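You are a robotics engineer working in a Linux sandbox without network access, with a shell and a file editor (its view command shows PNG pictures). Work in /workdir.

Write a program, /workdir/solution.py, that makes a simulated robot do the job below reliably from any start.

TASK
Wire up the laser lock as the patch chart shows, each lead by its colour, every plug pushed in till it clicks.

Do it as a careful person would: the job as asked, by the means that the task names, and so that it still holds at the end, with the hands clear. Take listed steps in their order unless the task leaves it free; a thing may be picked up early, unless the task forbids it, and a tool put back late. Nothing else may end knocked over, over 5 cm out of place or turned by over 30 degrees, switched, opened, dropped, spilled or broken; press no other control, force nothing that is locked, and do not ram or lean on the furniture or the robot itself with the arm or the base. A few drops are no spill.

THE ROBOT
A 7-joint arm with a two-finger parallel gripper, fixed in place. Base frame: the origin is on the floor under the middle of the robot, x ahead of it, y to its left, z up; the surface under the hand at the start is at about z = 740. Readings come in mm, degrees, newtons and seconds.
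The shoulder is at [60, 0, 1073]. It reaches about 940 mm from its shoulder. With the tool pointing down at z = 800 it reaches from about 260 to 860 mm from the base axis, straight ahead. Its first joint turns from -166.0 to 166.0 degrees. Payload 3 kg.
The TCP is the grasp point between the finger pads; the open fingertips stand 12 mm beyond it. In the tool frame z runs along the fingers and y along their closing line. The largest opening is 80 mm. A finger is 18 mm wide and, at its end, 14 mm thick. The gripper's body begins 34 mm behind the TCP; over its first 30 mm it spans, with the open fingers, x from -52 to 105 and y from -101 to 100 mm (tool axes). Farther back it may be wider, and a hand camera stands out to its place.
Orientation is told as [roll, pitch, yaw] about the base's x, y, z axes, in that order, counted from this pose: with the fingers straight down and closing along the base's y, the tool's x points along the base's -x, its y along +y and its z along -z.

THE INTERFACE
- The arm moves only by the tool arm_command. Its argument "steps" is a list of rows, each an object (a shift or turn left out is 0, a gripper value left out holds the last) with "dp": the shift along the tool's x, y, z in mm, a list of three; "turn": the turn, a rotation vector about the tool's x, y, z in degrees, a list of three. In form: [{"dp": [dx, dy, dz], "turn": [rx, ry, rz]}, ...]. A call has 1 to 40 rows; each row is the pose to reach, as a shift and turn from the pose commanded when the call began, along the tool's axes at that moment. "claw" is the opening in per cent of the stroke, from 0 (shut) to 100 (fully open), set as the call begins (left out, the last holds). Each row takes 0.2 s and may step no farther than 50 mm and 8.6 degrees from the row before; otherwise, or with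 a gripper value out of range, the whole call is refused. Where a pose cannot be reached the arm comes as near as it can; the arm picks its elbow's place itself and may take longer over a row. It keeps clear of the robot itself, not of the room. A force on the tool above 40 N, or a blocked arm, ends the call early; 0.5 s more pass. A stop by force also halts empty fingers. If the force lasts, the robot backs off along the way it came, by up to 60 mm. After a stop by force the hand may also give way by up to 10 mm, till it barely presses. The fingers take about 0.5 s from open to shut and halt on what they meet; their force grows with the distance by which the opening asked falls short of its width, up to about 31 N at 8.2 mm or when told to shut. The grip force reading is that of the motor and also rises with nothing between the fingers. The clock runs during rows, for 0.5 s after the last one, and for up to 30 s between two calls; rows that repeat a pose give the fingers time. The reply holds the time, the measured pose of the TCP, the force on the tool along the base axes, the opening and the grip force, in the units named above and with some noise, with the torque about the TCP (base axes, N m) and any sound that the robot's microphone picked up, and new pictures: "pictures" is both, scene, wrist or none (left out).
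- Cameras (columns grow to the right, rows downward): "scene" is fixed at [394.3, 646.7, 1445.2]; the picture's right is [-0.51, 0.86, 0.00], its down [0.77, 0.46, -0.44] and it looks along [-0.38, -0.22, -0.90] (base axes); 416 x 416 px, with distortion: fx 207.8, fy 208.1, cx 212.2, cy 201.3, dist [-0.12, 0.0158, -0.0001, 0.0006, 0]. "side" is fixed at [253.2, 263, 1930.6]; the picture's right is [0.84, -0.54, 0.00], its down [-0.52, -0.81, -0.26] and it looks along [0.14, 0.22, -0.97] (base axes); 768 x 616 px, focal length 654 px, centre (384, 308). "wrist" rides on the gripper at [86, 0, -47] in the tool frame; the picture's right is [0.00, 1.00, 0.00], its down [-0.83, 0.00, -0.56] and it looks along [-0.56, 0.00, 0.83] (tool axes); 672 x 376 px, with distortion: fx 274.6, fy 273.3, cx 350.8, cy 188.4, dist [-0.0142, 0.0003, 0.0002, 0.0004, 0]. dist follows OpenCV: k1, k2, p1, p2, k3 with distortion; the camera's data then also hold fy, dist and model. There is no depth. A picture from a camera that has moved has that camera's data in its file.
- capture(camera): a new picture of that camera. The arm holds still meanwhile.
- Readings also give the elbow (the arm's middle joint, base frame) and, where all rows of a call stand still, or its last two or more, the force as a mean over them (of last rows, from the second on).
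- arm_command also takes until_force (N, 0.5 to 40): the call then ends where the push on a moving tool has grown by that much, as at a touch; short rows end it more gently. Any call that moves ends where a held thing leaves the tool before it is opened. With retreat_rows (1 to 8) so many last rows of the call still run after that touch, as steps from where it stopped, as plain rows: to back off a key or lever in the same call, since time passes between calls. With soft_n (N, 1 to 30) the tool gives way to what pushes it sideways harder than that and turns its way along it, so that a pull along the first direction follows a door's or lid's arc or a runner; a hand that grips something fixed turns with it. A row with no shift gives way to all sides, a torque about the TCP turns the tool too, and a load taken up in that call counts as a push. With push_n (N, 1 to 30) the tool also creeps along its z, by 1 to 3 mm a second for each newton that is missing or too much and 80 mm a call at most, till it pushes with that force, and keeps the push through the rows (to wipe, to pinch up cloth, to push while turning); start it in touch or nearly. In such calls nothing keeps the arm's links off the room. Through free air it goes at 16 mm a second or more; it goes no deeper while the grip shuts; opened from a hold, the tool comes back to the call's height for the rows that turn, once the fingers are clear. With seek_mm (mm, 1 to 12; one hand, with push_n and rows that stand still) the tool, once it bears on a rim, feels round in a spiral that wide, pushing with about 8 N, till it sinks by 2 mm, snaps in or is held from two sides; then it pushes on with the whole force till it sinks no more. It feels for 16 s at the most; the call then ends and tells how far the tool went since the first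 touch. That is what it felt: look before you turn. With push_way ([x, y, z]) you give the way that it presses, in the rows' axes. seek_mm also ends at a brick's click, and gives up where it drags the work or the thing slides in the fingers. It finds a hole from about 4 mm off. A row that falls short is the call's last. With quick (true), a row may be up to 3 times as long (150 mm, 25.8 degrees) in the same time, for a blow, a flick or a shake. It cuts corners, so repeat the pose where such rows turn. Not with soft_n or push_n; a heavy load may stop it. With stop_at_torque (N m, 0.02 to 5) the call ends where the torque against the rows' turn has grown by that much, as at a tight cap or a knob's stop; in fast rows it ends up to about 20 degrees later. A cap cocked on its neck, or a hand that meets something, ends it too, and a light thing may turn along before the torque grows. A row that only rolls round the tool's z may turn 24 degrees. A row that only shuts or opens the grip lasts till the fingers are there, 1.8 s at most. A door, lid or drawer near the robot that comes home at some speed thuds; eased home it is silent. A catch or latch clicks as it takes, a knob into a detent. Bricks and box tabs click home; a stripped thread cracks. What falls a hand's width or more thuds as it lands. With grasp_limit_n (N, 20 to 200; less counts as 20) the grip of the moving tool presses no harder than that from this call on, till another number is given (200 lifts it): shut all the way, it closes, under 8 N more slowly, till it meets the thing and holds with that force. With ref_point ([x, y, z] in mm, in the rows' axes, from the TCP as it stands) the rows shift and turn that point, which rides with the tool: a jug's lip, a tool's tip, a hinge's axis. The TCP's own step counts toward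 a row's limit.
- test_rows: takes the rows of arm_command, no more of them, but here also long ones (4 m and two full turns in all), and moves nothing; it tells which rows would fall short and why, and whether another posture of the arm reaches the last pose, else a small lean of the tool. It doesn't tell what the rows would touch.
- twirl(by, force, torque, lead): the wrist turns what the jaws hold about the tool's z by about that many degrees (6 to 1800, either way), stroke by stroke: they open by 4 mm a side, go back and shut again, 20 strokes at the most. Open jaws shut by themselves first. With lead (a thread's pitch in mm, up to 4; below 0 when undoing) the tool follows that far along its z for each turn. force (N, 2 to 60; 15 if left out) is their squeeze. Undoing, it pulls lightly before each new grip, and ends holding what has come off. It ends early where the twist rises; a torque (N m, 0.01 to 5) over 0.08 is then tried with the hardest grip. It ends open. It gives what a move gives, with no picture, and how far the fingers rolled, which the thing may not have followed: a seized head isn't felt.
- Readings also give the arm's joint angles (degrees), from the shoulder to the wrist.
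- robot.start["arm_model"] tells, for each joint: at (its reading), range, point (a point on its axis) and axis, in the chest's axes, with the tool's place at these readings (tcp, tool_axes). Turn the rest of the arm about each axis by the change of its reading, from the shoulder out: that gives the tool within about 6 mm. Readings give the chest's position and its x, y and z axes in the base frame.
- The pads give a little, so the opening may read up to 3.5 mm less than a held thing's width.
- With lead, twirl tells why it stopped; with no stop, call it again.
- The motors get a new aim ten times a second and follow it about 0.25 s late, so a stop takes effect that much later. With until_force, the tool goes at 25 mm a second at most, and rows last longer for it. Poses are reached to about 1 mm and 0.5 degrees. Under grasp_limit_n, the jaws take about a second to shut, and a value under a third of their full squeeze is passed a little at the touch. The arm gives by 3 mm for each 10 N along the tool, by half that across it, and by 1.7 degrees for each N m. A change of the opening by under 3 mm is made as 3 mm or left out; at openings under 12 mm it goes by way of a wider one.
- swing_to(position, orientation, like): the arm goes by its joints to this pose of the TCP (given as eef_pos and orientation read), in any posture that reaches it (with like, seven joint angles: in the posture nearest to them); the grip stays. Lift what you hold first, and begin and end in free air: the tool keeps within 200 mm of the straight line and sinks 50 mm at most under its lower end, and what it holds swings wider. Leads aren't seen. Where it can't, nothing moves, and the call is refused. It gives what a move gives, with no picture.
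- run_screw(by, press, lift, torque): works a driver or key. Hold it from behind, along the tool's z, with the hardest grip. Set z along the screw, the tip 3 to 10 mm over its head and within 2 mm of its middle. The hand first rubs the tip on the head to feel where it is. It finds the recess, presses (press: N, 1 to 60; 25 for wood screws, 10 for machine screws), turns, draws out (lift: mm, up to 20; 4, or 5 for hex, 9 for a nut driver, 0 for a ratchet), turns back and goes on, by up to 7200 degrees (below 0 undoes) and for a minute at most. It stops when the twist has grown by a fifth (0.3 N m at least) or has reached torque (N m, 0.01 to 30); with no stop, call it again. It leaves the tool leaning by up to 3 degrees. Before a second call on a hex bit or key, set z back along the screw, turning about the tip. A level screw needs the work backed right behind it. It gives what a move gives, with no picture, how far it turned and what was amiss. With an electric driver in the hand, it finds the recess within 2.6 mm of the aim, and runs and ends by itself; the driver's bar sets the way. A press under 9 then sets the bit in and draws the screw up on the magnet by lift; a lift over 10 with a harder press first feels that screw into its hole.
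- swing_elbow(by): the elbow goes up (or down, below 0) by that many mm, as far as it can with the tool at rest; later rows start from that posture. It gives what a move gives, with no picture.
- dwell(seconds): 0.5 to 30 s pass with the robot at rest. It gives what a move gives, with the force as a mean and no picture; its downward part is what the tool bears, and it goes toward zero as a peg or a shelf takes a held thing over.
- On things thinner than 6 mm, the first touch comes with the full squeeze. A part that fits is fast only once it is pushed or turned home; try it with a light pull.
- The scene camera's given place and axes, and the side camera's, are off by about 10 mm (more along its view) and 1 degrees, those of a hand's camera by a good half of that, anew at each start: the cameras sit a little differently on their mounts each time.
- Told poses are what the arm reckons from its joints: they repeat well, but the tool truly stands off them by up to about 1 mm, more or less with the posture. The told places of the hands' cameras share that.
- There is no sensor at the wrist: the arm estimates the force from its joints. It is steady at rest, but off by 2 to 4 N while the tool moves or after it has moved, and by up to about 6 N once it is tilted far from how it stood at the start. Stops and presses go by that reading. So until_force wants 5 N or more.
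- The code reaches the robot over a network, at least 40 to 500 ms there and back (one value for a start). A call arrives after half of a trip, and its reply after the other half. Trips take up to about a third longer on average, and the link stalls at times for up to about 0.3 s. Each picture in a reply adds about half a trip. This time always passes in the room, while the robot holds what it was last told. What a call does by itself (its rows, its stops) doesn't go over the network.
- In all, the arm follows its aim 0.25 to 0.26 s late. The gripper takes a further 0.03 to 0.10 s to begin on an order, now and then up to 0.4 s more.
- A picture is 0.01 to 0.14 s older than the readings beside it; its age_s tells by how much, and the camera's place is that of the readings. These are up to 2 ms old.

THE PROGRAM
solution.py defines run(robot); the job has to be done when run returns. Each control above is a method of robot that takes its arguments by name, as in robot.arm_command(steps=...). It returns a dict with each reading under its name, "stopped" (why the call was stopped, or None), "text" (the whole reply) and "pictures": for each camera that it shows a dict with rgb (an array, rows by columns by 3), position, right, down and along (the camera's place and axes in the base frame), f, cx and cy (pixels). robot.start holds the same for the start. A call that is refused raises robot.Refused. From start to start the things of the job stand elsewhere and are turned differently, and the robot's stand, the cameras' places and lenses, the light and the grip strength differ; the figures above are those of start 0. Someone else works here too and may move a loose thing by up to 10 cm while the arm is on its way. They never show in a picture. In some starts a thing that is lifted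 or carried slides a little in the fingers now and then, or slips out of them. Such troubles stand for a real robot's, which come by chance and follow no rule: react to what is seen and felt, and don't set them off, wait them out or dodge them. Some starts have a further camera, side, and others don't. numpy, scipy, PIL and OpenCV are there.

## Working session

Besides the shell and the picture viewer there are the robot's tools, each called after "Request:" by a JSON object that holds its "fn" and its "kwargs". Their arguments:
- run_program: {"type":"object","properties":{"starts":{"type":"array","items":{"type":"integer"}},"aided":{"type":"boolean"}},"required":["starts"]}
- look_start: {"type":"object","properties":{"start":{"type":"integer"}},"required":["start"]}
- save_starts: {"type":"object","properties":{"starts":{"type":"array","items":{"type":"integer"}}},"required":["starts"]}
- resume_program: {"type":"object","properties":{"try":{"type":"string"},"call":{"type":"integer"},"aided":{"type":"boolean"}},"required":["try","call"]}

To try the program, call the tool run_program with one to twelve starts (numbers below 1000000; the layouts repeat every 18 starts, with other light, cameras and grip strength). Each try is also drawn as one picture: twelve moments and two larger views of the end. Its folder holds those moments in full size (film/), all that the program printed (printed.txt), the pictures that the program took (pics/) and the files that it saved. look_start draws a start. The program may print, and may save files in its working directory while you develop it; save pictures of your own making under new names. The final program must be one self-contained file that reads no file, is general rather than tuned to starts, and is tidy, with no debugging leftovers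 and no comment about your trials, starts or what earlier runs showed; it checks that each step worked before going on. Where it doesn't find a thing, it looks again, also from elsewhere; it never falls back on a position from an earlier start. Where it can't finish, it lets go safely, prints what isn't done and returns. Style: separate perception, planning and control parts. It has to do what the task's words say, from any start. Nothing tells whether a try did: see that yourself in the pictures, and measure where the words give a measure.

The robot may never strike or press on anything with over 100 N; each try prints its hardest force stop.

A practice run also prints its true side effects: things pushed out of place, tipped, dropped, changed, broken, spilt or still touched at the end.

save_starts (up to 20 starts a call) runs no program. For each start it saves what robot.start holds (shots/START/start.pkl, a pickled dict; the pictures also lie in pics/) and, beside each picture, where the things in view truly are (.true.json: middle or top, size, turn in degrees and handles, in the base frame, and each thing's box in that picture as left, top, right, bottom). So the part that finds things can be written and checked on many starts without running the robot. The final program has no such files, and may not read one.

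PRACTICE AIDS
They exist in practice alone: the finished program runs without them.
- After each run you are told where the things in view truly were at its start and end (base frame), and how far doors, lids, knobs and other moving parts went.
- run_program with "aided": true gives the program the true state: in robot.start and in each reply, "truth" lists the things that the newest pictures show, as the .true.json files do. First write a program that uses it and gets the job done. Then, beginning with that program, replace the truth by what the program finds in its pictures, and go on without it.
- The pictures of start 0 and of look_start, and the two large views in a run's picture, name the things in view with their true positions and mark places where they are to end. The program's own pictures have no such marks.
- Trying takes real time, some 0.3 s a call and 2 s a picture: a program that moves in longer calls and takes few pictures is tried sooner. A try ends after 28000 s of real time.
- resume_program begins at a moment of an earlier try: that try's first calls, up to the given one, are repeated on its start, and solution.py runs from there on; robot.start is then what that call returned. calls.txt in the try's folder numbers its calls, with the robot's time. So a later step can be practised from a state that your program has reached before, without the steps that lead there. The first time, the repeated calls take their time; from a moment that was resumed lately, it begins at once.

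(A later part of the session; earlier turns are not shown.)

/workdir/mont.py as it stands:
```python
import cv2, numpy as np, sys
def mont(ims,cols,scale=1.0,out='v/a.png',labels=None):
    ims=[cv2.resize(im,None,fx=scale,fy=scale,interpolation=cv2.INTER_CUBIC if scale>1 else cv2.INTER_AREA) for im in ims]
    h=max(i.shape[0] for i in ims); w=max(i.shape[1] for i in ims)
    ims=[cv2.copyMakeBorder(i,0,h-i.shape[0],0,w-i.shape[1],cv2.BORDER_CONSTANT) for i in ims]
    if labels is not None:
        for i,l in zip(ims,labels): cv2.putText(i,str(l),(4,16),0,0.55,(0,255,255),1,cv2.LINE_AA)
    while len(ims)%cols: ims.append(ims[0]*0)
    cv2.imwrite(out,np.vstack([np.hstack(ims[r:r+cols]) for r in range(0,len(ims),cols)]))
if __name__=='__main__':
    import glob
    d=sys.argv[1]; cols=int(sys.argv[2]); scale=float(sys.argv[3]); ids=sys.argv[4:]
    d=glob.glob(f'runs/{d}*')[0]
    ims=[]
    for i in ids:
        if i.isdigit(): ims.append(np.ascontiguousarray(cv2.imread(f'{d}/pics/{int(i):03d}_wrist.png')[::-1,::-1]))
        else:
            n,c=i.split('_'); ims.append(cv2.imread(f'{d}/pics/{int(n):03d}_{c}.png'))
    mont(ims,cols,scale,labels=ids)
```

Request:
{"fn": "run_program", "kwargs": {"starts": [244,245,246,247,248,249,250,251,252,253,254,255]}}

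```text
start 244: the program ran to its end; ended at 993 s after 436 calls; force stops 0; side effects: none; picture: runs/032_start244/film.png
truly, at the start (base frame, mm): red coaxial lead middle [515.0, 336.0, 743.0]; red plug middle [339.0, 349.0, 746.0], turned -93.0 degrees; red plug middle [691.0, 322.0, 746.0], turned 85.0 degrees; yellow coaxial lead middle [590.0, 420.0, 743.0]; yellow plug middle [416.0, 393.0, 746.0], turned 98.0 degrees; yellow plug middle [765.0, 448.0, 746.0], turned -81.0 degrees; green coaxial lead middle [182.0, 499.0, 743.0]; green plug middle [9.0, 464.0, 746.0], turned -77.0 degrees; green plug middle [355.0, 537.0, 746.0], turned 103.0 degrees; white coaxial lead middle [434.0, 466.0, 745.0]; white plug middle [272.0, 535.0, 747.0], turned 73.0 degrees; white plug middle [594.0, 395.0, 746.0], turned -119.0 degrees; blue coaxial lead middle [95.0, 335.0, 743.0]; blue plug middle [-81.0, 343.0, 746.0], turned -92.0 degrees; blue plug middle [271.0, 326.0, 746.0], turned 86.0 degrees; purple coaxial lead middle [473.0, 503.0, 743.0]
truly, at the end (base frame, mm): red coaxial lead middle [50.0, 462.0, 757.0]; red plug middle [-49.0, 541.0, 780.0], turned 179.0 degrees; red plug middle [138.0, 541.0, 780.0], turned -180.0 degrees; yellow coaxial lead middle [7.0, 453.0, 760.0]; yellow plug middle [44.0, 541.0, 780.0], turned -1.0 degrees; yellow plug middle [-9.0, 541.0, 780.0], turned -176.0 degrees; green coaxial lead middle [140.0, 452.0, 760.0]; green plug middle [177.0, 541.0, 780.0], turned -180.0 degrees; green plug middle [84.0, 541.0, 780.0], turned 180.0 degrees; white coaxial lead middle [274.0, 453.0, 758.0]; white plug middle [217.0, 541.0, 780.0], turned 180.0 degrees; white plug middle [341.0, 541.0, 780.0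], turned -180.0 degrees; blue coaxial lead middle [349.0, 459.0, 757.0]; blue plug middle [435.0, 541.0, 780.0], turned -4.0 degrees; blue plug middle [257.0, 541.0, 780.0], turned 0.0 degrees; purple coaxial lead middle [478.0, 460.0, 761.0]
red plug clicked into MIXER SIG
red plug clicked into DETECTOR OUT
orange plug clicked into LASER CUR
orange plug clicked into SERVO FAST
yellow plug clicked into SCOPE X
yellow plug clicked into DETECTOR MON
black plug clicked into LASER PZT
black plug clicked into SERVO SLOW
blue plug clicked into SERVO IN
blue plug clicked into MIXER ERR
purple plug clicked into CLOCK MOD
purple plug clicked into LASER MOD
white plug clicked into CLOCK REF
white plug clicked into MIXER REF
green plug clicked into MIXER MON
green plug clicked into SCOPE Y
all eight leads are in, and every plug has clicked

start 245: the program ran to its end; ended at 907 s after 445 calls; force stops 0; side effects: none; picture: runs/032_start245/film.png
truly, at the start (base frame, mm): red coaxial lead middle [371.0, -533.0, 743.0]; red plug middle [356.0, -357.0, 746.0], turned -174.0 degrees; red plug middle [385.0, -709.0, 746.0], turned 4.0 degrees; yellow coaxial lead middle [479.0, -588.0, 743.0]; yellow plug middle [490.0, -412.0, 746.0], turned -3.0 degrees; yellow plug middle [469.0, -764.0, 746.0], turned 178.0 degrees; green coaxial lead middle [536.0, -148.0, 743.0]; green plug middle [560.0, 27.0, 746.0], turned 178.0 degrees; green plug middle [497.0, -320.0, 746.0], turned -15.0 degrees; white coaxial lead middle [568.0, -451.0, 743.0]; white plug middle [572.0, -275.0, 746.0], turned 179.0 degrees; white plug middle [563.0, -627.0, 746.0], turned -2.0 degrees; blue coaxial lead middle [368.0, 35.0, 743.0]; blue plug middle [361.0, 211.0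, 746.0], turned -179.0 degrees; blue plug middle [373.0, -141.0, 746.0], turned 1.0 degrees; purple coaxial lead middle [520.0, -493.0, 743.0]
truly, at the end (base frame, mm): red coaxial lead middle [514.0, -45.0, 757.0]; red plug middle [591.0, 49.0, 780.0], turned -89.0 degrees; red plug middle [591.0, -137.0, 780.0], turned 89.0 degrees; yellow coaxial lead middle [500.0, -27.0, 759.0]; yellow plug middle [591.0, 9.0, 780.0], turned 89.0 degrees; yellow plug middle [591.0, -44.0, 780.0], turned 131.0 degrees; green coaxial lead middle [502.0, -120.0, 759.0]; green plug middle [591.0, -85.0, 780.0], turned -90.0 degrees; green plug middle [591.0, -178.0, 780.0], turned 97.0 degrees; white coaxial lead middle [504.0, -269.0, 759.0]; white plug middle [591.0, -341.0, 780.0], turned -89.0 degrees; white plug middle [591.0, -217.0, 780.0], turned 107.0 degrees; blue coaxial lead middle [510.0, -350.0, 757.0]; blue plug middle [591.0, -257.0, 780.0], turned 86.0 degrees; purple coaxial lead middle [510.0, -472.0, 761.0]; purple plug middle [591.0, -382.0, 780.0], turned -90.0 degrees
blue plug clicked into MIXER ERR
blue plug clicked into SERVO IN
red plug clicked into MIXER SIG
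red plug clicked into DETECTOR OUT
green plug clicked into SCOPE Y
green plug clicked into MIXER MON
black plug clicked into LASER PZT
black plug clicked into SERVO SLOW
purple plug clicked into LASER MOD
purple plug clicked into CLOCK MOD
orange plug clicked into LASER CUR
orange plug clicked into SERVO FAST
yellow plug clicked into SCOPE X
yellow plug clicked into DETECTOR MON
white plug clicked into MIXER REF
white plug clicked into CLOCK REF
all eight leads are in, and every plug has clicked

start 246: the program ran to its end; ended at 1147 s after 535 calls; force stops 0; side effects: none; picture: runs/032_start246/film.png
truly, at the start (base frame, mm): red coaxial lead middle [552.0, 482.0, 743.0]; red plug middle [377.0, 497.0, 746.0], turned -94.0 degrees; red plug middle [728.0, 466.0, 746.0], turned 84.0 degrees; yellow coaxial lead middle [473.0, 426.0, 743.0]; yellow plug middle [297.0, 419.0, 746.0], turned 92.0 degrees; yellow plug middle [649.0, 434.0, 746.0], turned -87.0 degrees; green coaxial lead middle [-68.0, 592.0, 743.0]; green plug middle [-243.0, 612.0, 746.0], turned -97.0 degrees; green plug middle [107.0, 570.0, 746.0], turned 85.0 degrees; white coaxial lead middle [542.0, 559.0, 743.0]; white plug middle [367.0, 545.0, 746.0], turned -91.0 degrees; white plug middle [717.0, 574.0, 746.0], turned 94.0 degrees; blue coaxial lead middle [-37.0, 388.0, 743.0]; blue plug middle [-213.0, 397.0, 746.0], turned -92.0 degrees; blue plug middle [139.0, 377.0, 746.0], turned 86.0 degrees; purple coaxial lead middle [478.0, 552.0, 744.0]
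truly, at the end (base frame, mm): red coaxial lead middle [2.0, 511.0, 760.0]; red plug middle [-99.0, 591.0, 780.0], turned 179.0 degrees; red plug middle [88.0, 591.0, 780.0], turned 176.0 degrees; yellow coaxial lead middle [-43.0, 503.0, 757.0]; yellow plug middle [-59.0, 591.0, 780.0], turned -1.0 degrees; yellow plug middle [-6.0, 591.0, 780.0], turned 0.0 degrees; green coaxial lead middle [90.0, 501.0, 761.0]; green plug middle [35.0, 591.0, 780.0], turned 0.0 degrees; green plug middle [127.0, 591.0, 780.0], turned -3.0 degrees; white coaxial lead middle [238.0, 503.0, 761.0]; white plug middle [168.0, 591.0, 780.0], turned -1.0 degrees; white plug middle [292.0, 591.0, 780.0], turned 10.0 degrees; blue coaxial lead middle [299.0, 510.0, 757.0]; blue plug middle [208.0, 591.0, 780.0], turned 179.0 degrees; blue plug middle [384.0, 591.0, 780.0], turned -179.0 degrees; purple coaxial lead middle [421.0, 509.0, 763.0]
yellow plug clicked into SCOPE X
yellow plug clicked into DETECTOR MON
blue plug clicked into MIXER ERR
blue plug clicked into SERVO IN
red plug clicked into MIXER SIG
red plug clicked into DETECTOR OUT
orange plug clicked into LASER CUR
orange plug clicked into SERVO FAST
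black plug clicked into LASER PZT
black plug clicked into SERVO SLOW
purple plug clicked into LASER MOD
purple plug clicked into CLOCK MOD
green plug clicked into MIXER MON
green plug clicked into SCOPE Y
trying again: the arm would not get a finger to the white plug
white plug clicked into CLOCK REF
white plug clicked into MIXER REF
all eight leads are in, and every plug has clicked

start 247: the program ran to its end; ended at 1110 s after 487 calls; force stops 0; side effects: none; picture: runs/032_start247/film.png
truly, at the start (base frame, mm): red coaxial lead middle [520.0, -38.0, 743.0]; red plug middle [402.0, 92.0, 746.0], turned -137.0 degrees; red plug middle [638.0, -170.0, 746.0], turned 41.0 degrees; yellow coaxial lead middle [583.0, 138.0, 743.0]; yellow plug middle [466.0, 270.0, 746.0], turned 42.0 degrees; yellow plug middle [702.0, 8.0, 746.0], turned -137.0 degrees; green coaxial lead middle [270.0, 455.0, 743.0]; green plug middle [133.0, 566.0, 746.0], turned 58.0 degrees; green plug middle [389.0, 326.0, 746.0], turned -138.0 degrees; white coaxial lead middle [603.0, 0.0, 743.0]; white plug middle [482.0, 128.0, 746.0], turned -137.0 degrees; white plug middle [723.0, -129.0, 746.0], turned 42.0 degrees; blue coaxial lead middle [145.0, 305.0, 743.0]; blue plug middle [14.0, 423.0, 746.0], turned -131.0 degrees; blue plug middle [275.0, 186.0, 746.0], turned 47.0 degrees; purple coaxial lead middle [695.0, 52.0, 743.0]
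truly, at the end (base frame, mm): red coaxial lead middle [292.0, 360.0, 759.0]; red plug middle [278.0, 488.0, 780.0], turned 135.0 degrees; red plug middle [409.0, 356.0, 780.0], turned 147.0 degrees; yellow coaxial lead middle [266.0, 370.0, 759.0]; yellow plug middle [306.0, 459.0, 780.0], turned 135.0 degrees; yellow plug middle [344.0, 422.0, 780.0], turned 138.0 degrees; green coaxial lead middle [339.0, 298.0, 758.0]; green plug middle [437.0, 328.0, 780.0], turned 39.0 degrees; green plug middle [372.0, 394.0, 780.0], turned -44.0 degrees; white coaxial lead middle [445.0, 196.0, 758.0]; white plug middle [466.0, 300.0, 780.0], turned 132.0 degrees; white plug middle [553.0, 212.0, 780.0], turned -130.0 degrees; blue coaxial lead middle [507.0, 146.0, 757.0]; blue plug middle [619.0, 146.0, 780.0], turned 135.0 degrees; blue plug middle [494.0, 271.0, 780.0], turned -47.0 degrees; purple coaxial lead middle [593.0, 58.0, 760.0]
blue plug clicked into SERVO IN
blue plug clicked into MIXER ERR
white plug clicked into CLOCK REF
white plug clicked into MIXER REF
red plug clicked into MIXER SIG
red plug clicked into DETECTOR OUT
yellow plug clicked into SCOPE X
yellow plug clicked into DETECTOR MON
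orange plug clicked into LASER CUR
orange plug clicked into SERVO FAST
purple plug clicked into CLOCK MOD
purple plug clicked into LASER MOD
green plug clicked into MIXER MON
green plug clicked into SCOPE Y
black plug clicked into SERVO SLOW
black plug clicked into LASER PZT
all eight leads are in, and every plug has clicked

start 248: the program ran to its end; ended at 1003 s after 501 calls; force stops 0; side effects: none; picture: runs/032_start248/film.png
truly, at the start (base frame, mm): red coaxial lead middle [467.0, 132.0, 743.0]; red plug middle [339.0, 253.0, 746.0], turned -133.0 degrees; red plug middle [594.0, 10.0, 746.0], turned 45.0 degrees; yellow coaxial lead middle [662.0, 218.0, 743.0]; yellow plug middle [550.0, 353.0, 746.0], turned 46.0 degrees; yellow plug middle [772.0, 81.0, 746.0], turned -139.0 degrees; green coaxial lead middle [255.0, 662.0, 743.0]; green plug middle [148.0, 802.0, 746.0], turned -143.0 degrees; green plug middle [362.0, 522.0, 746.0], turned 36.0 degrees; white coaxial lead middle [607.0, 289.0, 744.0]; white plug middle [471.0, 399.0, 746.0], turned -135.0 degrees; white plug middle [737.0, 174.0, 746.0], turned 41.0 degrees; blue coaxial lead middle [204.0, 421.0, 743.0]; blue plug middle [62.0, 525.0, 746.0], turned -126.0 degrees; blue plug middle [345.0, 315.0, 746.0], turned 53.0 degrees; purple coaxial lead middle [528.0, 334.0, 744.0]
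truly, at the end (base frame, mm): red coaxial lead middle [219.0, 580.0, 758.0]; red plug middle [338.0, 568.0, 780.0], turned 135.0 degrees; yellow coaxial lead middle [188.0, 588.0, 759.0]; yellow plug middle [235.0, 672.0, 780.0], turned 132.0 degrees; yellow plug middle [273.0, 634.0, 780.0], turned -45.0 degrees; green coaxial lead middle [276.0, 504.0, 760.0]; green plug middle [367.0, 540.0, 780.0], turned 135.0 degrees; green plug middle [301.0, 606.0, 780.0], turned 135.0 degrees; white coaxial lead middle [380.0, 402.0, 760.0]; white plug middle [483.0, 424.0, 780.0], turned 135.0 degrees; white plug middle [395.0, 512.0, 780.0], turned 135.0 degrees; blue coaxial lead middle [434.0, 358.0, 756.0]; blue plug middle [549.0, 358.0, 780.0], turned 135.0 degrees; blue plug middle [423.0, 483.0, 779.0], turned -37.0 degrees; purple coaxial lead middle [521.0, 271.0, 760.0]; purple plug middle [511.0, 396.0, 780.0], turned 135.0 degrees
red plug clicked into MIXER SIG
red plug clicked into DETECTOR OUT
black plug clicked into SERVO SLOW
black plug clicked into LASER PZT
orange plug clicked into SERVO FAST
orange plug clicked into LASER CUR
blue plug clicked into SERVO IN
blue plug clicked into MIXER ERR
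purple plug clicked into CLOCK MOD
purple plug clicked into LASER MOD
white plug clicked into CLOCK REF
white plug clicked into MIXER REF
yellow plug clicked into SCOPE X
yellow plug clicked into DETECTOR MON
green plug clicked into MIXER MON
green plug clicked into SCOPE Y
all eight leads are in, and every plug has clicked

start 249: the program ran to its end; ended at 1155 s after 483 calls; force stops 0; side effects: none; picture: runs/032_start249/film.png
truly, at the start (base frame, mm): red coaxial lead middle [449.0, 390.0, 743.0]; red plug middle [273.0, 383.0, 746.0], turned -87.0 degrees; red plug middle [626.0, 396.0, 746.0], turned 91.0 degrees; yellow coaxial lead middle [511.0, 416.0, 743.0]; yellow plug middle [335.0, 423.0, 746.0], turned 88.0 degrees; yellow plug middle [688.0, 412.0, 746.0], turned -91.0 degrees; green coaxial lead middle [-9.0, 583.0, 743.0]; green plug middle [-185.0, 591.0, 746.0], turned -91.0 degrees; green plug middle [167.0, 573.0, 746.0], turned 86.0 degrees; white coaxial lead middle [504.0, 514.0, 743.0]; white plug middle [336.0, 461.0, 746.0], turned -73.0 degrees; white plug middle [673.0, 566.0, 746.0], turned 106.0 degrees; blue coaxial lead middle [-61.0, 404.0, 743.0]; blue plug middle [-232.0, 447.0, 746.0], turned -102.0 degrees; blue plug middle [110.0, 367.0, 746.0], turned 83.0 degrees; purple coaxial lead middle [512.0, 566.0, 743.0]
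truly, at the end (base frame, mm): red coaxial lead middle [0.0, 511.0, 757.0]; red plug middle [-98.0, 591.0, 780.0], turned 180.0 degrees; red plug middle [88.0, 591.0, 780.0], turned 177.0 degrees; yellow coaxial lead middle [-49.0, 505.0, 760.0]; yellow plug middle [-5.0, 591.0, 780.0], turned -180.0 degrees; yellow plug middle [-58.0, 591.0, 780.0], turned -179.0 degrees; green coaxial lead middle [71.0, 502.0, 759.0]; green plug middle [35.0, 591.0, 780.0], turned 175.0 degrees; green plug middle [128.0, 591.0, 780.0], turned -178.0 degrees; white coaxial lead middle [237.0, 503.0, 761.0]; white plug middle [168.0, 591.0, 780.0], turned 0.0 degrees; white plug middle [292.0, 591.0, 780.0], turned 1.0 degrees; blue coaxial lead middle [304.0, 510.0, 757.0]; blue plug middle [385.0, 591.0, 780.0], turned -180.0 degrees; blue plug middle [208.0, 591.0, 780.0], turned -1.0 degrees; purple coaxial lead middle [421.0, 509.0, 761.0]
red plug clicked into MIXER SIG
red plug clicked into DETECTOR OUT
yellow plug clicked into SCOPE X
yellow plug clicked into DETECTOR MON
black plug clicked into LASER PZT
black plug clicked into SERVO SLOW
orange plug clicked into SERVO FAST
orange plug clicked into LASER CUR
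blue plug clicked into SERVO IN
blue plug clicked into MIXER ERR
white plug clicked into CLOCK REF
white plug clicked into MIXER REF
purple plug clicked into CLOCK MOD
purple plug clicked into LASER MOD
green plug clicked into SCOPE Y
green plug clicked into MIXER MON
all eight leads are in, and every plug has clicked

start 250: the program ran to its end; ended at 975 s after 473 calls; force stops 0; side effects: none; picture: runs/032_start250/film.png
truly, at the start (base frame, mm): red coaxial lead middle [501.0, 416.0, 743.0]; red plug middle [325.0, 411.0, 746.0], turned -88.0 degrees; red plug middle [678.0, 419.0, 746.0], turned 90.0 degrees; yellow coaxial lead middle [479.0, 475.0, 743.0]; yellow plug middle [303.0, 466.0, 746.0], turned 93.0 degrees; yellow plug middle [655.0, 486.0, 746.0], turned -86.0 degrees; green coaxial lead middle [-42.0, 588.0, 743.0]; green plug middle [-217.0, 585.0, 746.0], turned -93.0 degrees; green plug middle [132.0, 610.0, 746.0], turned 105.0 degrees; white coaxial lead middle [396.0, 617.0, 743.0]; white plug middle [224.0, 583.0, 746.0], turned -79.0 degrees; white plug middle [570.0, 647.0, 746.0], turned 97.0 degrees; blue coaxial lead middle [-19.0, 415.0, 743.0]; blue plug middle [-196.0, 413.0, 746.0], turned -89.0 degrees; blue plug middle [157.0, 415.0, 746.0], turned 89.0 degrees; purple coaxial lead middle [529.0, 610.0, 744.0]
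truly, at the end (base frame, mm): red coaxial lead middle [-2.0, 560.0, 759.0]; red plug middle [-98.0, 641.0, 780.0], turned 179.0 degrees; red plug middle [88.0, 641.0, 780.0], turned -179.0 degrees; yellow coaxial lead middle [-26.0, 550.0, 759.0]; yellow plug middle [-59.0, 641.0, 780.0], turned 177.0 degrees; yellow plug middle [-5.0, 641.0, 780.0], turned 1.0 degrees; green coaxial lead middle [71.0, 552.0, 758.0]; green plug middle [34.0, 641.0, 780.0], turned 13.0 degrees; green plug middle [127.0, 641.0, 780.0], turned -179.0 degrees; white coaxial lead middle [220.0, 554.0, 758.0]; white plug middle [291.0, 641.0, 781.0], turned 3.0 degrees; white plug middle [168.0, 641.0, 780.0], turned -1.0 degrees; blue coaxial lead middle [299.0, 560.0, 757.0]; blue plug middle [208.0, 641.0, 780.0], turned 176.0 degrees; blue plug middle [384.0, 641.0, 780.0], turned 180.0 degrees; purple coaxial lead middle [428.0, 561.0, 759.0]
red plug clicked into MIXER SIG
red plug clicked into DETECTOR OUT
blue plug clicked into MIXER ERR
blue plug clicked into SERVO IN
yellow plug clicked into SCOPE X
yellow plug clicked into DETECTOR MON
white plug clicked into MIXER REF
white plug clicked into CLOCK REF
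purple plug clicked into CLOCK MOD
purple plug clicked into LASER MOD
black plug clicked into LASER PZT
black plug clicked into SERVO SLOW
green plug clicked into SCOPE Y
green plug clicked into MIXER MON
orange plug clicked into LASER CUR
orange plug clicked into SERVO FAST
all eight leads are in, and every plug has clicked

start 251: the program ran to its end; ended at 968 s after 471 calls; force stops 0; side effects: none; picture: runs/032_start251/film.png
truly, at the start (base frame, mm): red coaxial lead middle [448.0, 169.0, 743.0]; red plug middle [323.0, 293.0, 746.0], turned -134.0 degrees; red plug middle [572.0, 44.0, 746.0], turned 44.0 degrees; yellow coaxial lead middle [576.0, 293.0, 743.0]; yellow plug middle [452.0, 418.0, 746.0], turned 45.0 degrees; yellow plug middle [701.0, 169.0, 746.0], turned -134.0 degrees; green coaxial lead middle [279.0, 645.0, 743.0]; green plug middle [166.0, 780.0, 747.0], turned 28.0 degrees; green plug middle [394.0, 511.0, 746.0], turned -140.0 degrees; white coaxial lead middle [592.0, 192.0, 743.0]; white plug middle [462.0, 311.0, 746.0], turned -133.0 degrees; white plug middle [721.0, 72.0, 746.0], turned 46.0 degrees; blue coaxial lead middle [88.0, 518.0, 743.0]; blue plug middle [-34.0, 645.0, 746.0], turned -136.0 degrees; blue plug middle [209.0, 389.0, 746.0], turned 43.0 degrees; purple coaxial lead middle [500.0, 212.0, 743.0]
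truly, at the end (base frame, mm): red coaxial lead middle [218.0, 574.0, 759.0]; red plug middle [207.0, 700.0, 780.0], turned 136.0 degrees; red plug middle [338.0, 568.0, 780.0], turned 137.0 degrees; yellow coaxial lead middle [196.0, 582.0, 759.0]; yellow plug middle [235.0, 672.0, 780.0], turned 135.0 degrees; yellow plug middle [273.0, 634.0, 780.0], turned 135.0 degrees; green coaxial lead middle [269.0, 510.0, 758.0]; green plug middle [367.0, 540.0, 780.0], turned 134.0 degrees; green plug middle [301.0, 606.0, 780.0], turned 142.0 degrees; white coaxial lead middle [374.0, 408.0, 758.0]; white plug middle [395.0, 512.0, 781.0], turned 129.0 degrees; white plug middle [483.0, 424.0, 780.0], turned -109.0 degrees; blue coaxial lead middle [432.0, 360.0, 757.0]; blue plug middle [423.0, 483.0, 780.0], turned 133.0 degrees; blue plug middle [549.0, 358.0, 780.0], turned 135.0 degrees; purple coaxial lead middle [524.0, 269.0, 760.0]
blue plug clicked into MIXER ERR
blue plug clicked into SERVO IN
red plug clicked into MIXER SIG
red plug clicked into DETECTOR OUT
purple plug clicked into CLOCK MOD
purple plug clicked into LASER MOD
orange plug clicked into SERVO FAST
orange plug clicked into LASER CUR
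black plug clicked into LASER PZT
black plug clicked into SERVO SLOW
yellow plug clicked into SCOPE X
yellow plug clicked into DETECTOR MON
white plug clicked into CLOCK REF
white plug clicked into MIXER REF
green plug clicked into MIXER MON
green plug clicked into SCOPE Y
all eight leads are in, and every plug has clicked

start 252: the program ran to its end; ended at 1025 s after 476 calls; force stops 0; side effects: none; picture: runs/032_start252/film.png
truly, at the start (base frame, mm): red coaxial lead middle [522.0, 391.0, 743.0]; red plug middle [346.0, 382.0, 746.0], turned -86.0 degrees; red plug middle [698.0, 399.0, 746.0], turned 92.0 degrees; yellow coaxial lead middle [520.0, 430.0, 743.0]; yellow plug middle [344.0, 431.0, 746.0], turned 90.0 degrees; yellow plug middle [696.0, 431.0, 746.0], turned -89.0 degrees; green coaxial lead middle [-16.0, 516.0, 744.0]; green plug middle [-188.0, 478.0, 746.0], turned -78.0 degrees; green plug middle [157.0, 551.0, 746.0], turned 103.0 degrees; white coaxial lead middle [561.0, 474.0, 743.0]; white plug middle [384.0, 470.0, 746.0], turned -89.0 degrees; white plug middle [737.0, 475.0, 746.0], turned 90.0 degrees; blue coaxial lead middle [81.0, 381.0, 743.0]; blue plug middle [-95.0, 392.0, 746.0], turned -93.0 degrees; blue plug middle [257.0, 368.0, 746.0], turned 85.0 degrees; purple coaxial lead middle [518.0, 558.0, 743.0]
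truly, at the end (base frame, mm): red coaxial lead middle [43.0, 512.0, 759.0]; red plug middle [137.0, 591.0, 780.0], turned -180.0 degrees; red plug middle [-49.0, 591.0, 780.0], turned 178.0 degrees; yellow coaxial lead middle [4.0, 504.0, 759.0]; yellow plug middle [44.0, 591.0, 780.0], turned 180.0 degrees; yellow plug middle [-9.0, 591.0, 780.0], turned -180.0 degrees; green coaxial lead middle [123.0, 505.0, 762.0]; green plug middle [177.0, 591.0, 780.0], turned 0.0 degrees; green plug middle [85.0, 591.0, 780.0], turned 0.0 degrees; white coaxial lead middle [276.0, 503.0, 758.0]; white plug middle [217.0, 591.0, 780.0], turned 177.0 degrees; white plug middle [341.0, 591.0, 780.0], turned -5.0 degrees; blue coaxial lead middle [348.0, 511.0, 756.0]; blue plug middle [257.0, 591.0, 780.0], turned 179.0 degrees; blue plug middle [435.0, 591.0, 780.0], turned -179.0 degrees; purple coaxial lead middle [477.0, 510.0, 759.0]
blue plug clicked into MIXER ERR
blue plug clicked into SERVO IN
white plug clicked into CLOCK REF
white plug clicked into MIXER REF
red plug clicked into MIXER SIG
red plug clicked into DETECTOR OUT
green plug clicked into MIXER MON
green plug clicked into SCOPE Y
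orange plug clicked into LASER CUR
orange plug clicked into SERVO FAST
orange plug clicked into LASER CUR
yellow plug clicked into SCOPE X
yellow plug clicked into DETECTOR MON
purple plug clicked into CLOCK MOD
purple plug clicked into LASER MOD
black plug clicked into LASER PZT
black plug clicked into SERVO SLOW
all eight leads are in, and every plug has clicked

start 253: the program ran to its end; ended at 1094 s after 543 calls; force stops 0; side effects: none; picture: runs/032_start253/film.png
truly, at the start (base frame, mm): red coaxial lead middle [456.0, 376.0, 743.0]; red plug middle [280.0, 388.0, 746.0], turned -93.0 degrees; red plug middle [632.0, 363.0, 746.0], turned 85.0 degrees; yellow coaxial lead middle [475.0, 426.0, 743.0]; yellow plug middle [299.0, 439.0, 746.0], turned 86.0 degrees; yellow plug middle [650.0, 414.0, 746.0], turned -93.0 degrees; green coaxial lead middle [-78.0, 598.0, 743.0]; green plug middle [-249.0, 639.0, 746.0], turned -104.0 degrees; green plug middle [93.0, 557.0, 746.0], turned 79.0 degrees; white coaxial lead middle [346.0, 517.0, 743.0]; white plug middle [176.0, 562.0, 746.0], turned 76.0 degrees; white plug middle [517.0, 474.0, 746.0], turned -104.0 degrees; blue coaxial lead middle [-4.0, 379.0, 743.0]; blue plug middle [-180.0, 380.0, 746.0], turned -90.0 degrees; blue plug middle [173.0, 375.0, 746.0], turned 88.0 degrees; purple coaxial lead middle [436.0, 558.0, 743.0]
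truly, at the end (base frame, mm): red coaxial lead middle [-4.0, 511.0, 757.0]; red plug middle [-98.0, 591.0, 780.0], turned 179.0 degrees; red plug middle [87.0, 591.0, 780.0], turned -176.0 degrees; yellow coaxial lead middle [-50.0, 504.0, 759.0]; yellow plug middle [-59.0, 591.0, 780.0], turned 3.0 degrees; yellow plug middle [-6.0, 591.0, 780.0], turned 138.0 degrees; green coaxial lead middle [71.0, 502.0, 758.0]; green plug middle [35.0, 591.0, 780.0], turned 35.0 degrees; green plug middle [128.0, 591.0, 780.0], turned -179.0 degrees; white coaxial lead middle [221.0, 504.0, 758.0]; white plug middle [167.0, 591.0, 780.0], turned 177.0 degrees; white plug middle [291.0, 591.0, 780.0], turned -14.0 degrees; blue coaxial lead middle [301.0, 510.0, 757.0]; blue plug middle [385.0, 591.0, 780.0], turned 174.0 degrees; blue plug middle [207.0, 591.0, 780.0], turned -1.0 degrees; purple coaxial lead middle [424.0, 514.0, 760.0]
blue plug clicked into SERVO IN
blue plug clicked into MIXER ERR
white plug clicked into CLOCK REF
white plug clicked into MIXER REF
red plug clicked into MIXER SIG
red plug clicked into DETECTOR OUT
orange plug clicked into SERVO FAST
orange plug clicked into LASER CUR
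purple plug clicked into CLOCK MOD
purple plug clicked into LASER MOD
black plug clicked into SERVO SLOW
black plug clicked into LASER PZT
yellow plug clicked into SCOPE X
yellow plug clicked into DETECTOR MON
green plug clicked into SCOPE Y
green plug clicked into MIXER MON
all eight leads are in, and every plug has clicked

start 254: the program ran to its end; ended at 1086 s after 508 calls; force stops 0; side effects: none; picture: runs/032_start254/film.png
truly, at the start (base frame, mm): red coaxial lead middle [514.0, 372.0, 743.0]; red plug middle [339.0, 382.0, 746.0], turned -93.0 degrees; red plug middle [690.0, 360.0, 746.0], turned 86.0 degrees; yellow coaxial lead middle [539.0, 428.0, 743.0]; yellow plug middle [363.0, 442.0, 746.0], turned 86.0 degrees; yellow plug middle [715.0, 416.0, 746.0], turned -93.0 degrees; green coaxial lead middle [-2.0, 542.0, 743.0]; green plug middle [-175.0, 506.0, 746.0], turned -78.0 degrees; green plug middle [171.0, 576.0, 746.0], turned 101.0 degrees; white coaxial lead middle [562.0, 468.0, 743.0]; white plug middle [387.0, 483.0, 746.0], turned -95.0 degrees; white plug middle [738.0, 452.0, 746.0], turned 84.0 degrees; blue coaxial lead middle [-18.0, 397.0, 743.0]; blue plug middle [-192.0, 421.0, 746.0], turned -97.0 degrees; blue plug middle [157.0, 372.0, 746.0], turned 81.0 degrees; purple coaxial lead middle [481.0, 567.0, 743.0]
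truly, at the end (base frame, mm): red coaxial lead middle [43.0, 513.0, 757.0]; red plug middle [-49.0, 591.0, 780.0], turned 8.0 degrees; red plug middle [137.0, 591.0, 780.0], turned 178.0 degrees; yellow coaxial lead middle [15.0, 502.0, 759.0]; yellow plug middle [-8.0, 591.0, 780.0], turned 0.0 degrees; yellow plug middle [44.0, 591.0, 780.0], turned 0.0 degrees; green coaxial lead middle [122.0, 501.0, 759.0]; green plug middle [85.0, 591.0, 780.0], turned 176.0 degrees; green plug middle [178.0, 591.0, 780.0], turned -178.0 degrees; white coaxial lead middle [275.0, 503.0, 759.0]; white plug middle [342.0, 591.0, 780.0], turned 54.0 degrees; white plug middle [218.0, 591.0, 780.0], turned -2.0 degrees; blue coaxial lead middle [353.0, 510.0, 757.0]; blue plug middle [435.0, 591.0, 780.0], turned -177.0 degrees; blue plug middle [258.0, 591.0, 780.0], turned 0.0 degrees; purple coaxial lead middle [479.0, 510.0, 760.0]
red plug clicked into MIXER SIG
red plug clicked into DETECTOR OUT
trying again: the plug did not click into SCOPE X
yellow plug clicked into SCOPE X
yellow plug clicked into DETECTOR MON
black plug clicked into LASER PZT
black plug clicked into SERVO SLOW
orange plug clicked into LASER CUR
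orange plug clicked into SERVO FAST
blue plug clicked into SERVO IN
blue plug clicked into MIXER ERR
white plug clicked into CLOCK REF
white plug clicked into MIXER REF
purple plug clicked into CLOCK MOD
purple plug clicked into LASER MOD
green plug clicked into SCOPE Y
green plug clicked into MIXER MON
all eight leads are in, and every plug has clicked

start 255: the program ran to its end; ended at 1019 s after 509 calls; force stops 0; side effects: none; picture: runs/032_start255/film.png
truly, at the start (base frame, mm): red coaxial lead middle [622.0, 375.0, 743.0]; red plug middle [446.0, 372.0, 746.0], turned -88.0 degrees; red plug middle [799.0, 376.0, 746.0], turned 90.0 degrees; yellow coaxial lead middle [555.0, 424.0, 743.0]; yellow plug middle [379.0, 427.0, 746.0], turned 89.0 degrees; yellow plug middle [731.0, 424.0, 746.0], turned -89.0 degrees; green coaxial lead middle [7.0, 572.0, 743.0]; green plug middle [-160.0, 627.0, 746.0], turned -108.0 degrees; green plug middle [174.0, 516.0, 746.0], turned 71.0 degrees; white coaxial lead middle [471.0, 544.0, 743.0]; white plug middle [295.0, 533.0, 746.0], turned -87.0 degrees; white plug middle [647.0, 552.0, 746.0], turned 92.0 degrees; blue coaxial lead middle [143.0, 380.0, 743.0]; blue plug middle [-33.0, 366.0, 746.0], turned -85.0 degrees; blue plug middle [319.0, 392.0, 746.0], turned 93.0 degrees; purple coaxial lead middle [556.0, 504.0, 743.0]
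truly, at the end (base frame, mm): red coaxial lead middle [99.0, 510.0, 759.0]; red plug middle [2.0, 591.0, 780.0], turned 180.0 degrees; red plug middle [188.0, 591.0, 780.0], turned -178.0 degrees; yellow coaxial lead middle [74.0, 500.0, 759.0]; yellow plug middle [42.0, 591.0, 781.0], turned 171.0 degrees; yellow plug middle [95.0, 591.0, 780.0], turned -1.0 degrees; green coaxial lead middle [171.0, 502.0, 758.0]; green plug middle [135.0, 591.0, 780.0], turned 4.0 degrees; green plug middle [228.0, 591.0, 780.0], turned -180.0 degrees; white coaxial lead middle [326.0, 503.0, 757.0]; white plug middle [268.0, 591.0, 780.0], turned 180.0 degrees; white plug middle [392.0, 591.0, 780.0], turned -180.0 degrees; blue coaxial lead middle [399.0, 510.0, 756.0]; blue plug middle [308.0, 591.0, 780.0], turned 179.0 degrees; blue plug middle [485.0, 591.0, 780.0], turned -179.0 degrees; purple coaxial lead middle [529.0, 511.0, 758.0]
red plug clicked into MIXER SIG
red plug clicked into DETECTOR OUT
yellow plug clicked into SCOPE X
yellow plug clicked into DETECTOR MON
blue plug clicked into MIXER ERR
blue plug clicked into SERVO IN
white plug clicked into CLOCK REF
white plug clicked into MIXER REF
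purple plug clicked into CLOCK MOD
purple plug clicked into LASER MOD
black plug clicked into SERVO SLOW
black plug clicked into LASER PZT
orange plug clicked into LASER CUR
orange plug clicked into SERVO FAST
green plug clicked into SCOPE Y
green plug clicked into MIXER MON
all eight leads are in, and every plug has clicked
```

```bash
cd /workdir; cmp solution.py final_032.py && echo same; cat endcheck.py; ls runs/032_start252 runs/032_start252/film; python3 endcheck.py 032 0 6; cp v/a.png v/end_a.png; python3 endcheck.py 032 6 12; cp v/a.png v/end_b.png
```

```text
same
# the last four hand pictures of each try (the final inspection), upright and cropped to the sockets
import glob,sys,cv2,numpy as np
from mont import mont
ds=[d for d in sorted(glob.glob(f'runs/{sys.argv[1]}*'))][int(sys.argv[2]):int(sys.argv[3])]
ims=[];lab=[]
for d in ds:
    fs=sorted(glob.glob(d+'/pics/*_wrist.png'),key=lambda f:int(f.split('/')[-1].split('_')[0]))[-4:]
    for f in fs:
        im=cv2.imread(f)[::-1,::-1]; im=(255*(im/255.)**0.7).astype(np.uint8)
        ims.append(np.ascontiguousarray(im[0:230,100:550])); lab.append(d[-3:])
mont(ims,4,1.0,labels=lab)
runs/032_start252:
calls.txt
film
film.png
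pics
printed.txt
solution.py

runs/032_start252/film:
00_0s.png
01_35s.png
02_72s.png
03_119s.png
04_176s.png
05_255s.png
06_316s.png
07_443s.png
08_617s.png
09_766s.png
10_900s.png
11_1025s.png
```

View /workdir/v/end_a.png

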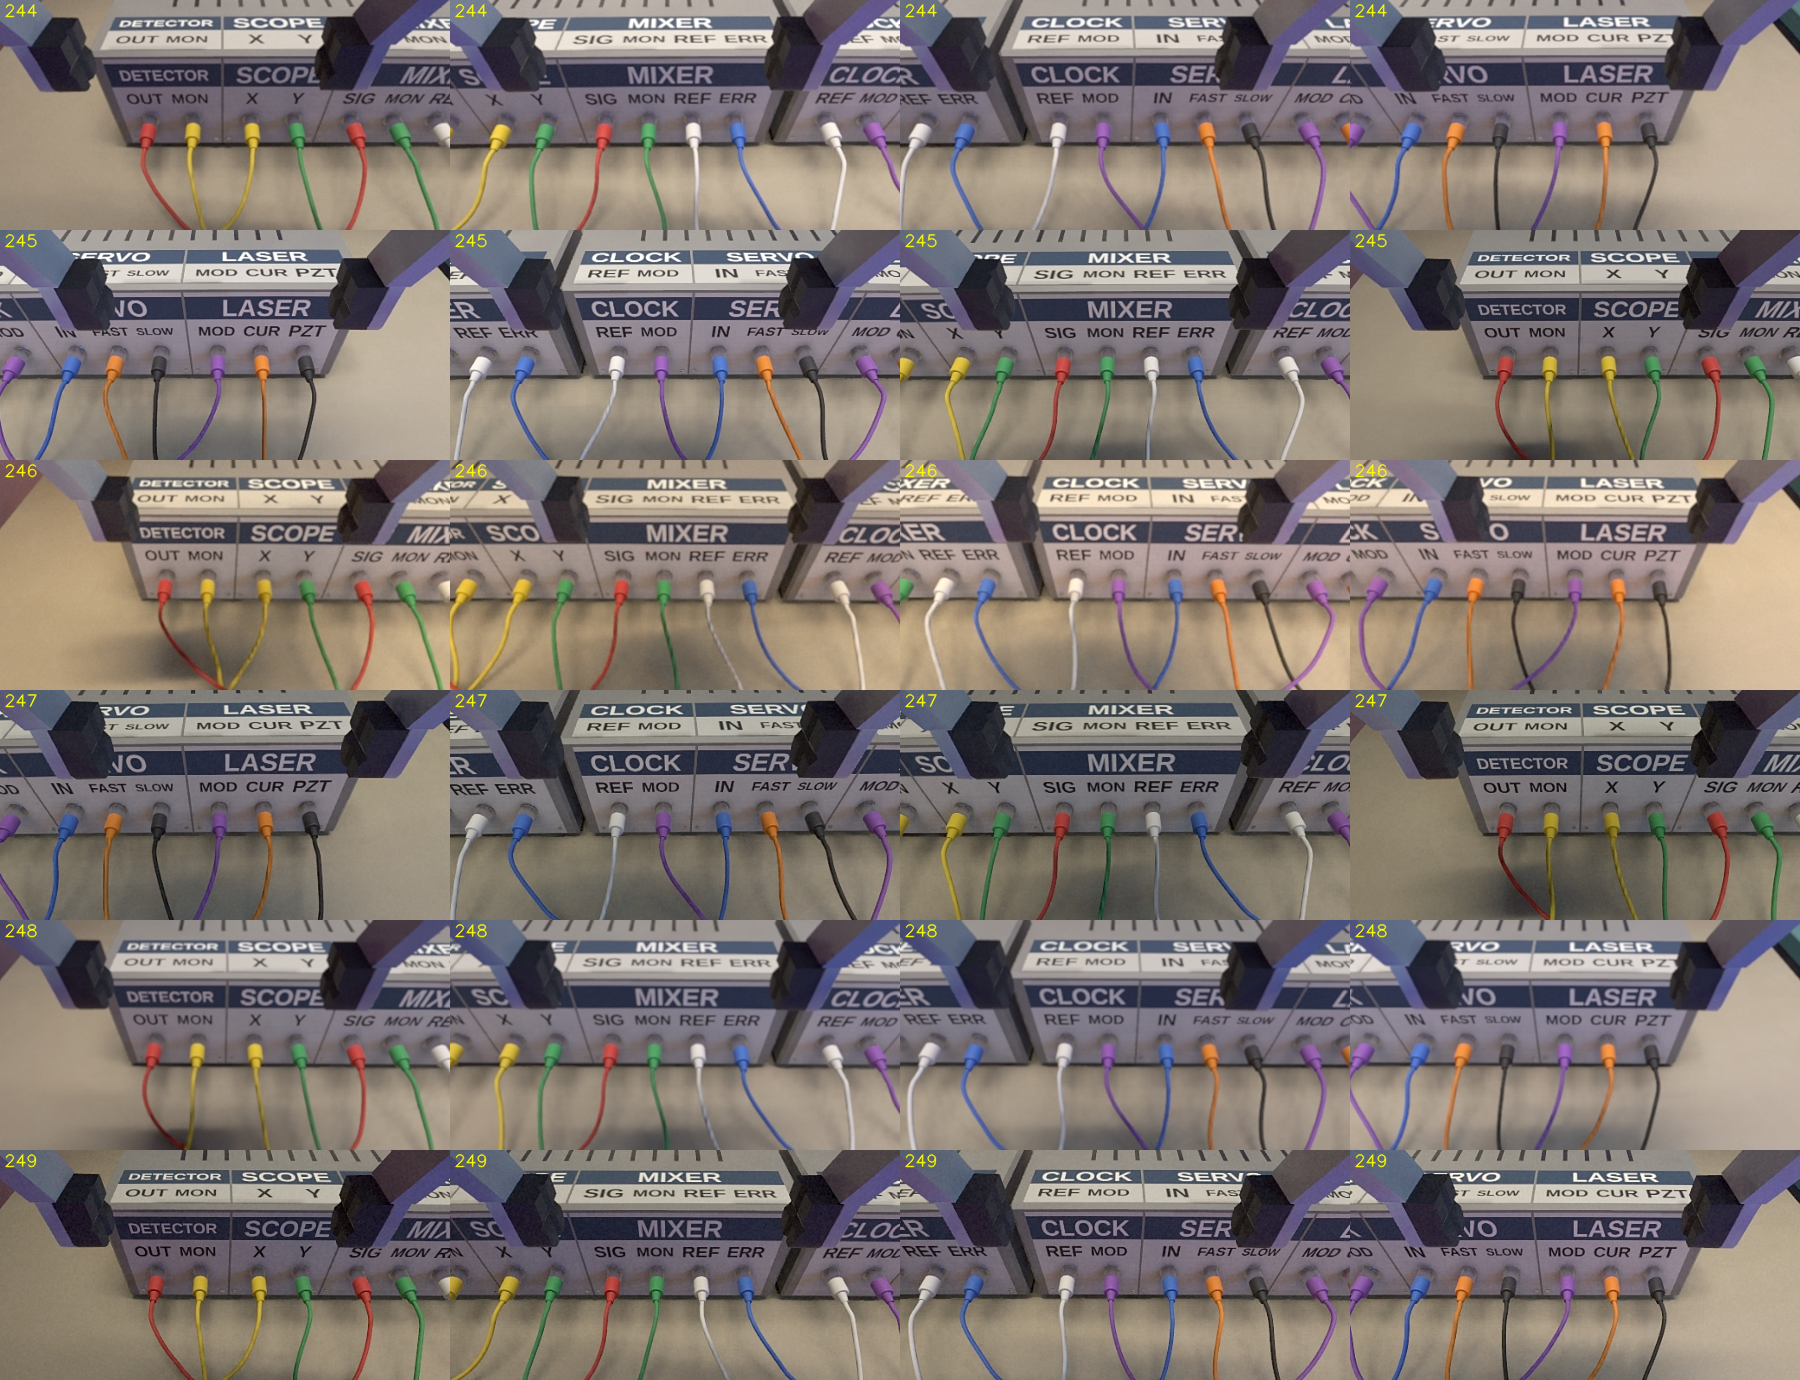

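View /workdir/v/end_b.png

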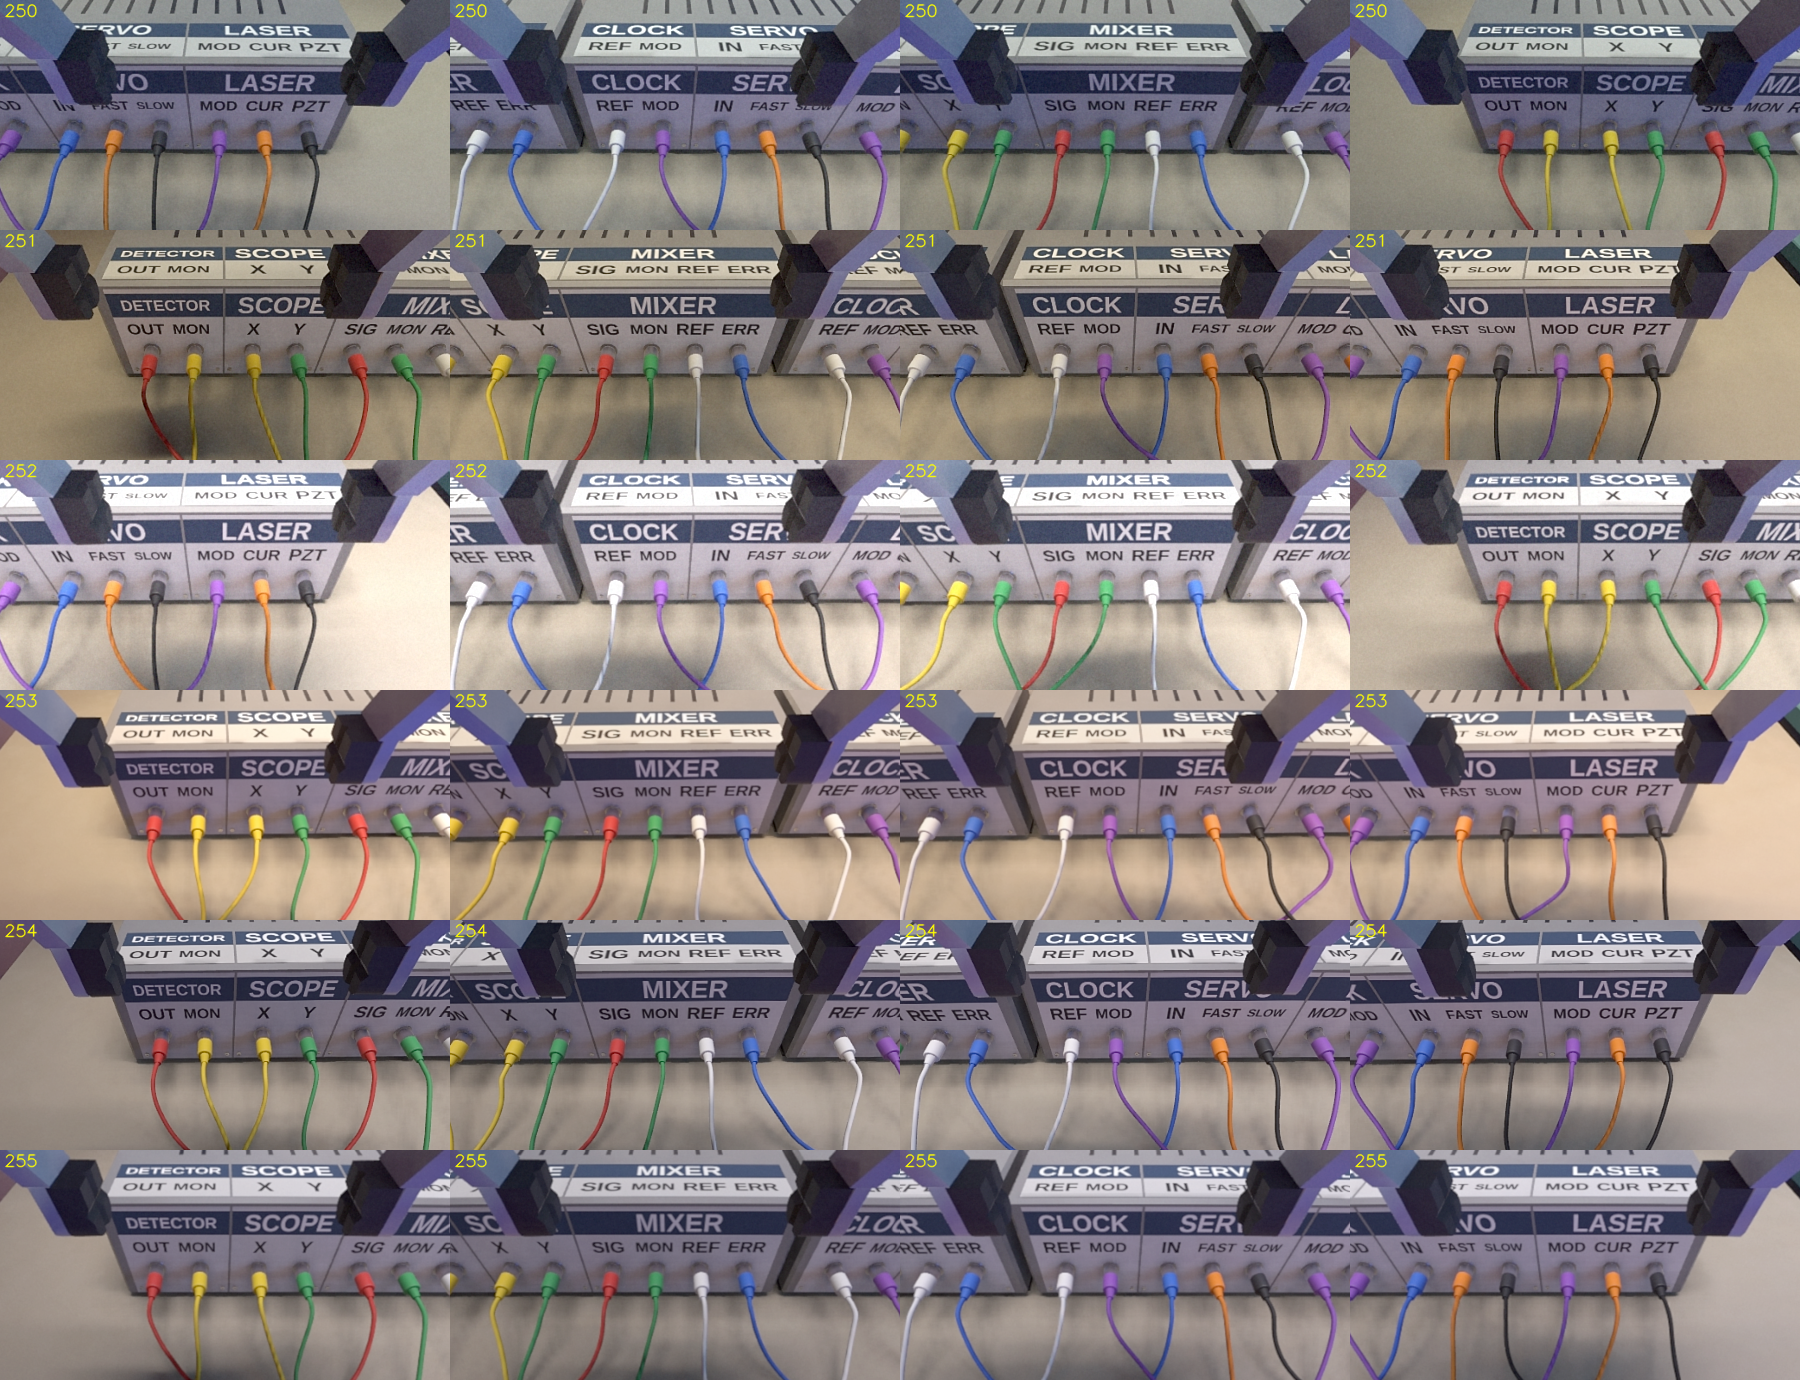

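```bash
cd /workdir; head -5 runs/032_start252/calls.txt | cut -c1-250; for d in runs/032_*; do echo "$d snap=$(grep -c snap $d/calls.txt) pop=$(grep -c pop $d/calls.txt) thud=$(grep -c thud $d/calls.txt) left=$(grep -c 'left the tool' $d/calls.txt)"; done; cat runs/032_*/calls.txt | sed -E 's/[0-9.-]+/N/g' | sort | uniq -c | sort -rn | head -20 | cut -c1-220
```

```text
1 4.1 s swing_to
2 4.9 s arm_command
3 7.4 s swing_to
4 9.0 s arm_command
5 12.4 s swing_to
runs/032_start244 snap=0 pop=0 thud=0 left=0
runs/032_start245 snap=0 pop=0 thud=0 left=0
runs/032_start246 snap=0 pop=0 thud=0 left=0
runs/032_start247 snap=0 pop=0 thud=0 left=0
runs/032_start248 snap=0 pop=0 thud=0 left=0
runs/032_start249 snap=0 pop=0 thud=0 left=0
runs/032_start250 snap=0 pop=0 thud=0 left=0
runs/032_start251 snap=0 pop=0 thud=0 left=0
runs/032_start252 snap=0 pop=0 thud=0 left=0
runs/032_start253 snap=0 pop=0 thud=0 left=0
runs/032_start254 snap=0 pop=0 thud=0 left=0
runs/032_start255 snap=0 pop=0 thud=0 left=0
   4539 N N s arm_command
   1096 N N s swing_to
    230 N N s test_rows
```

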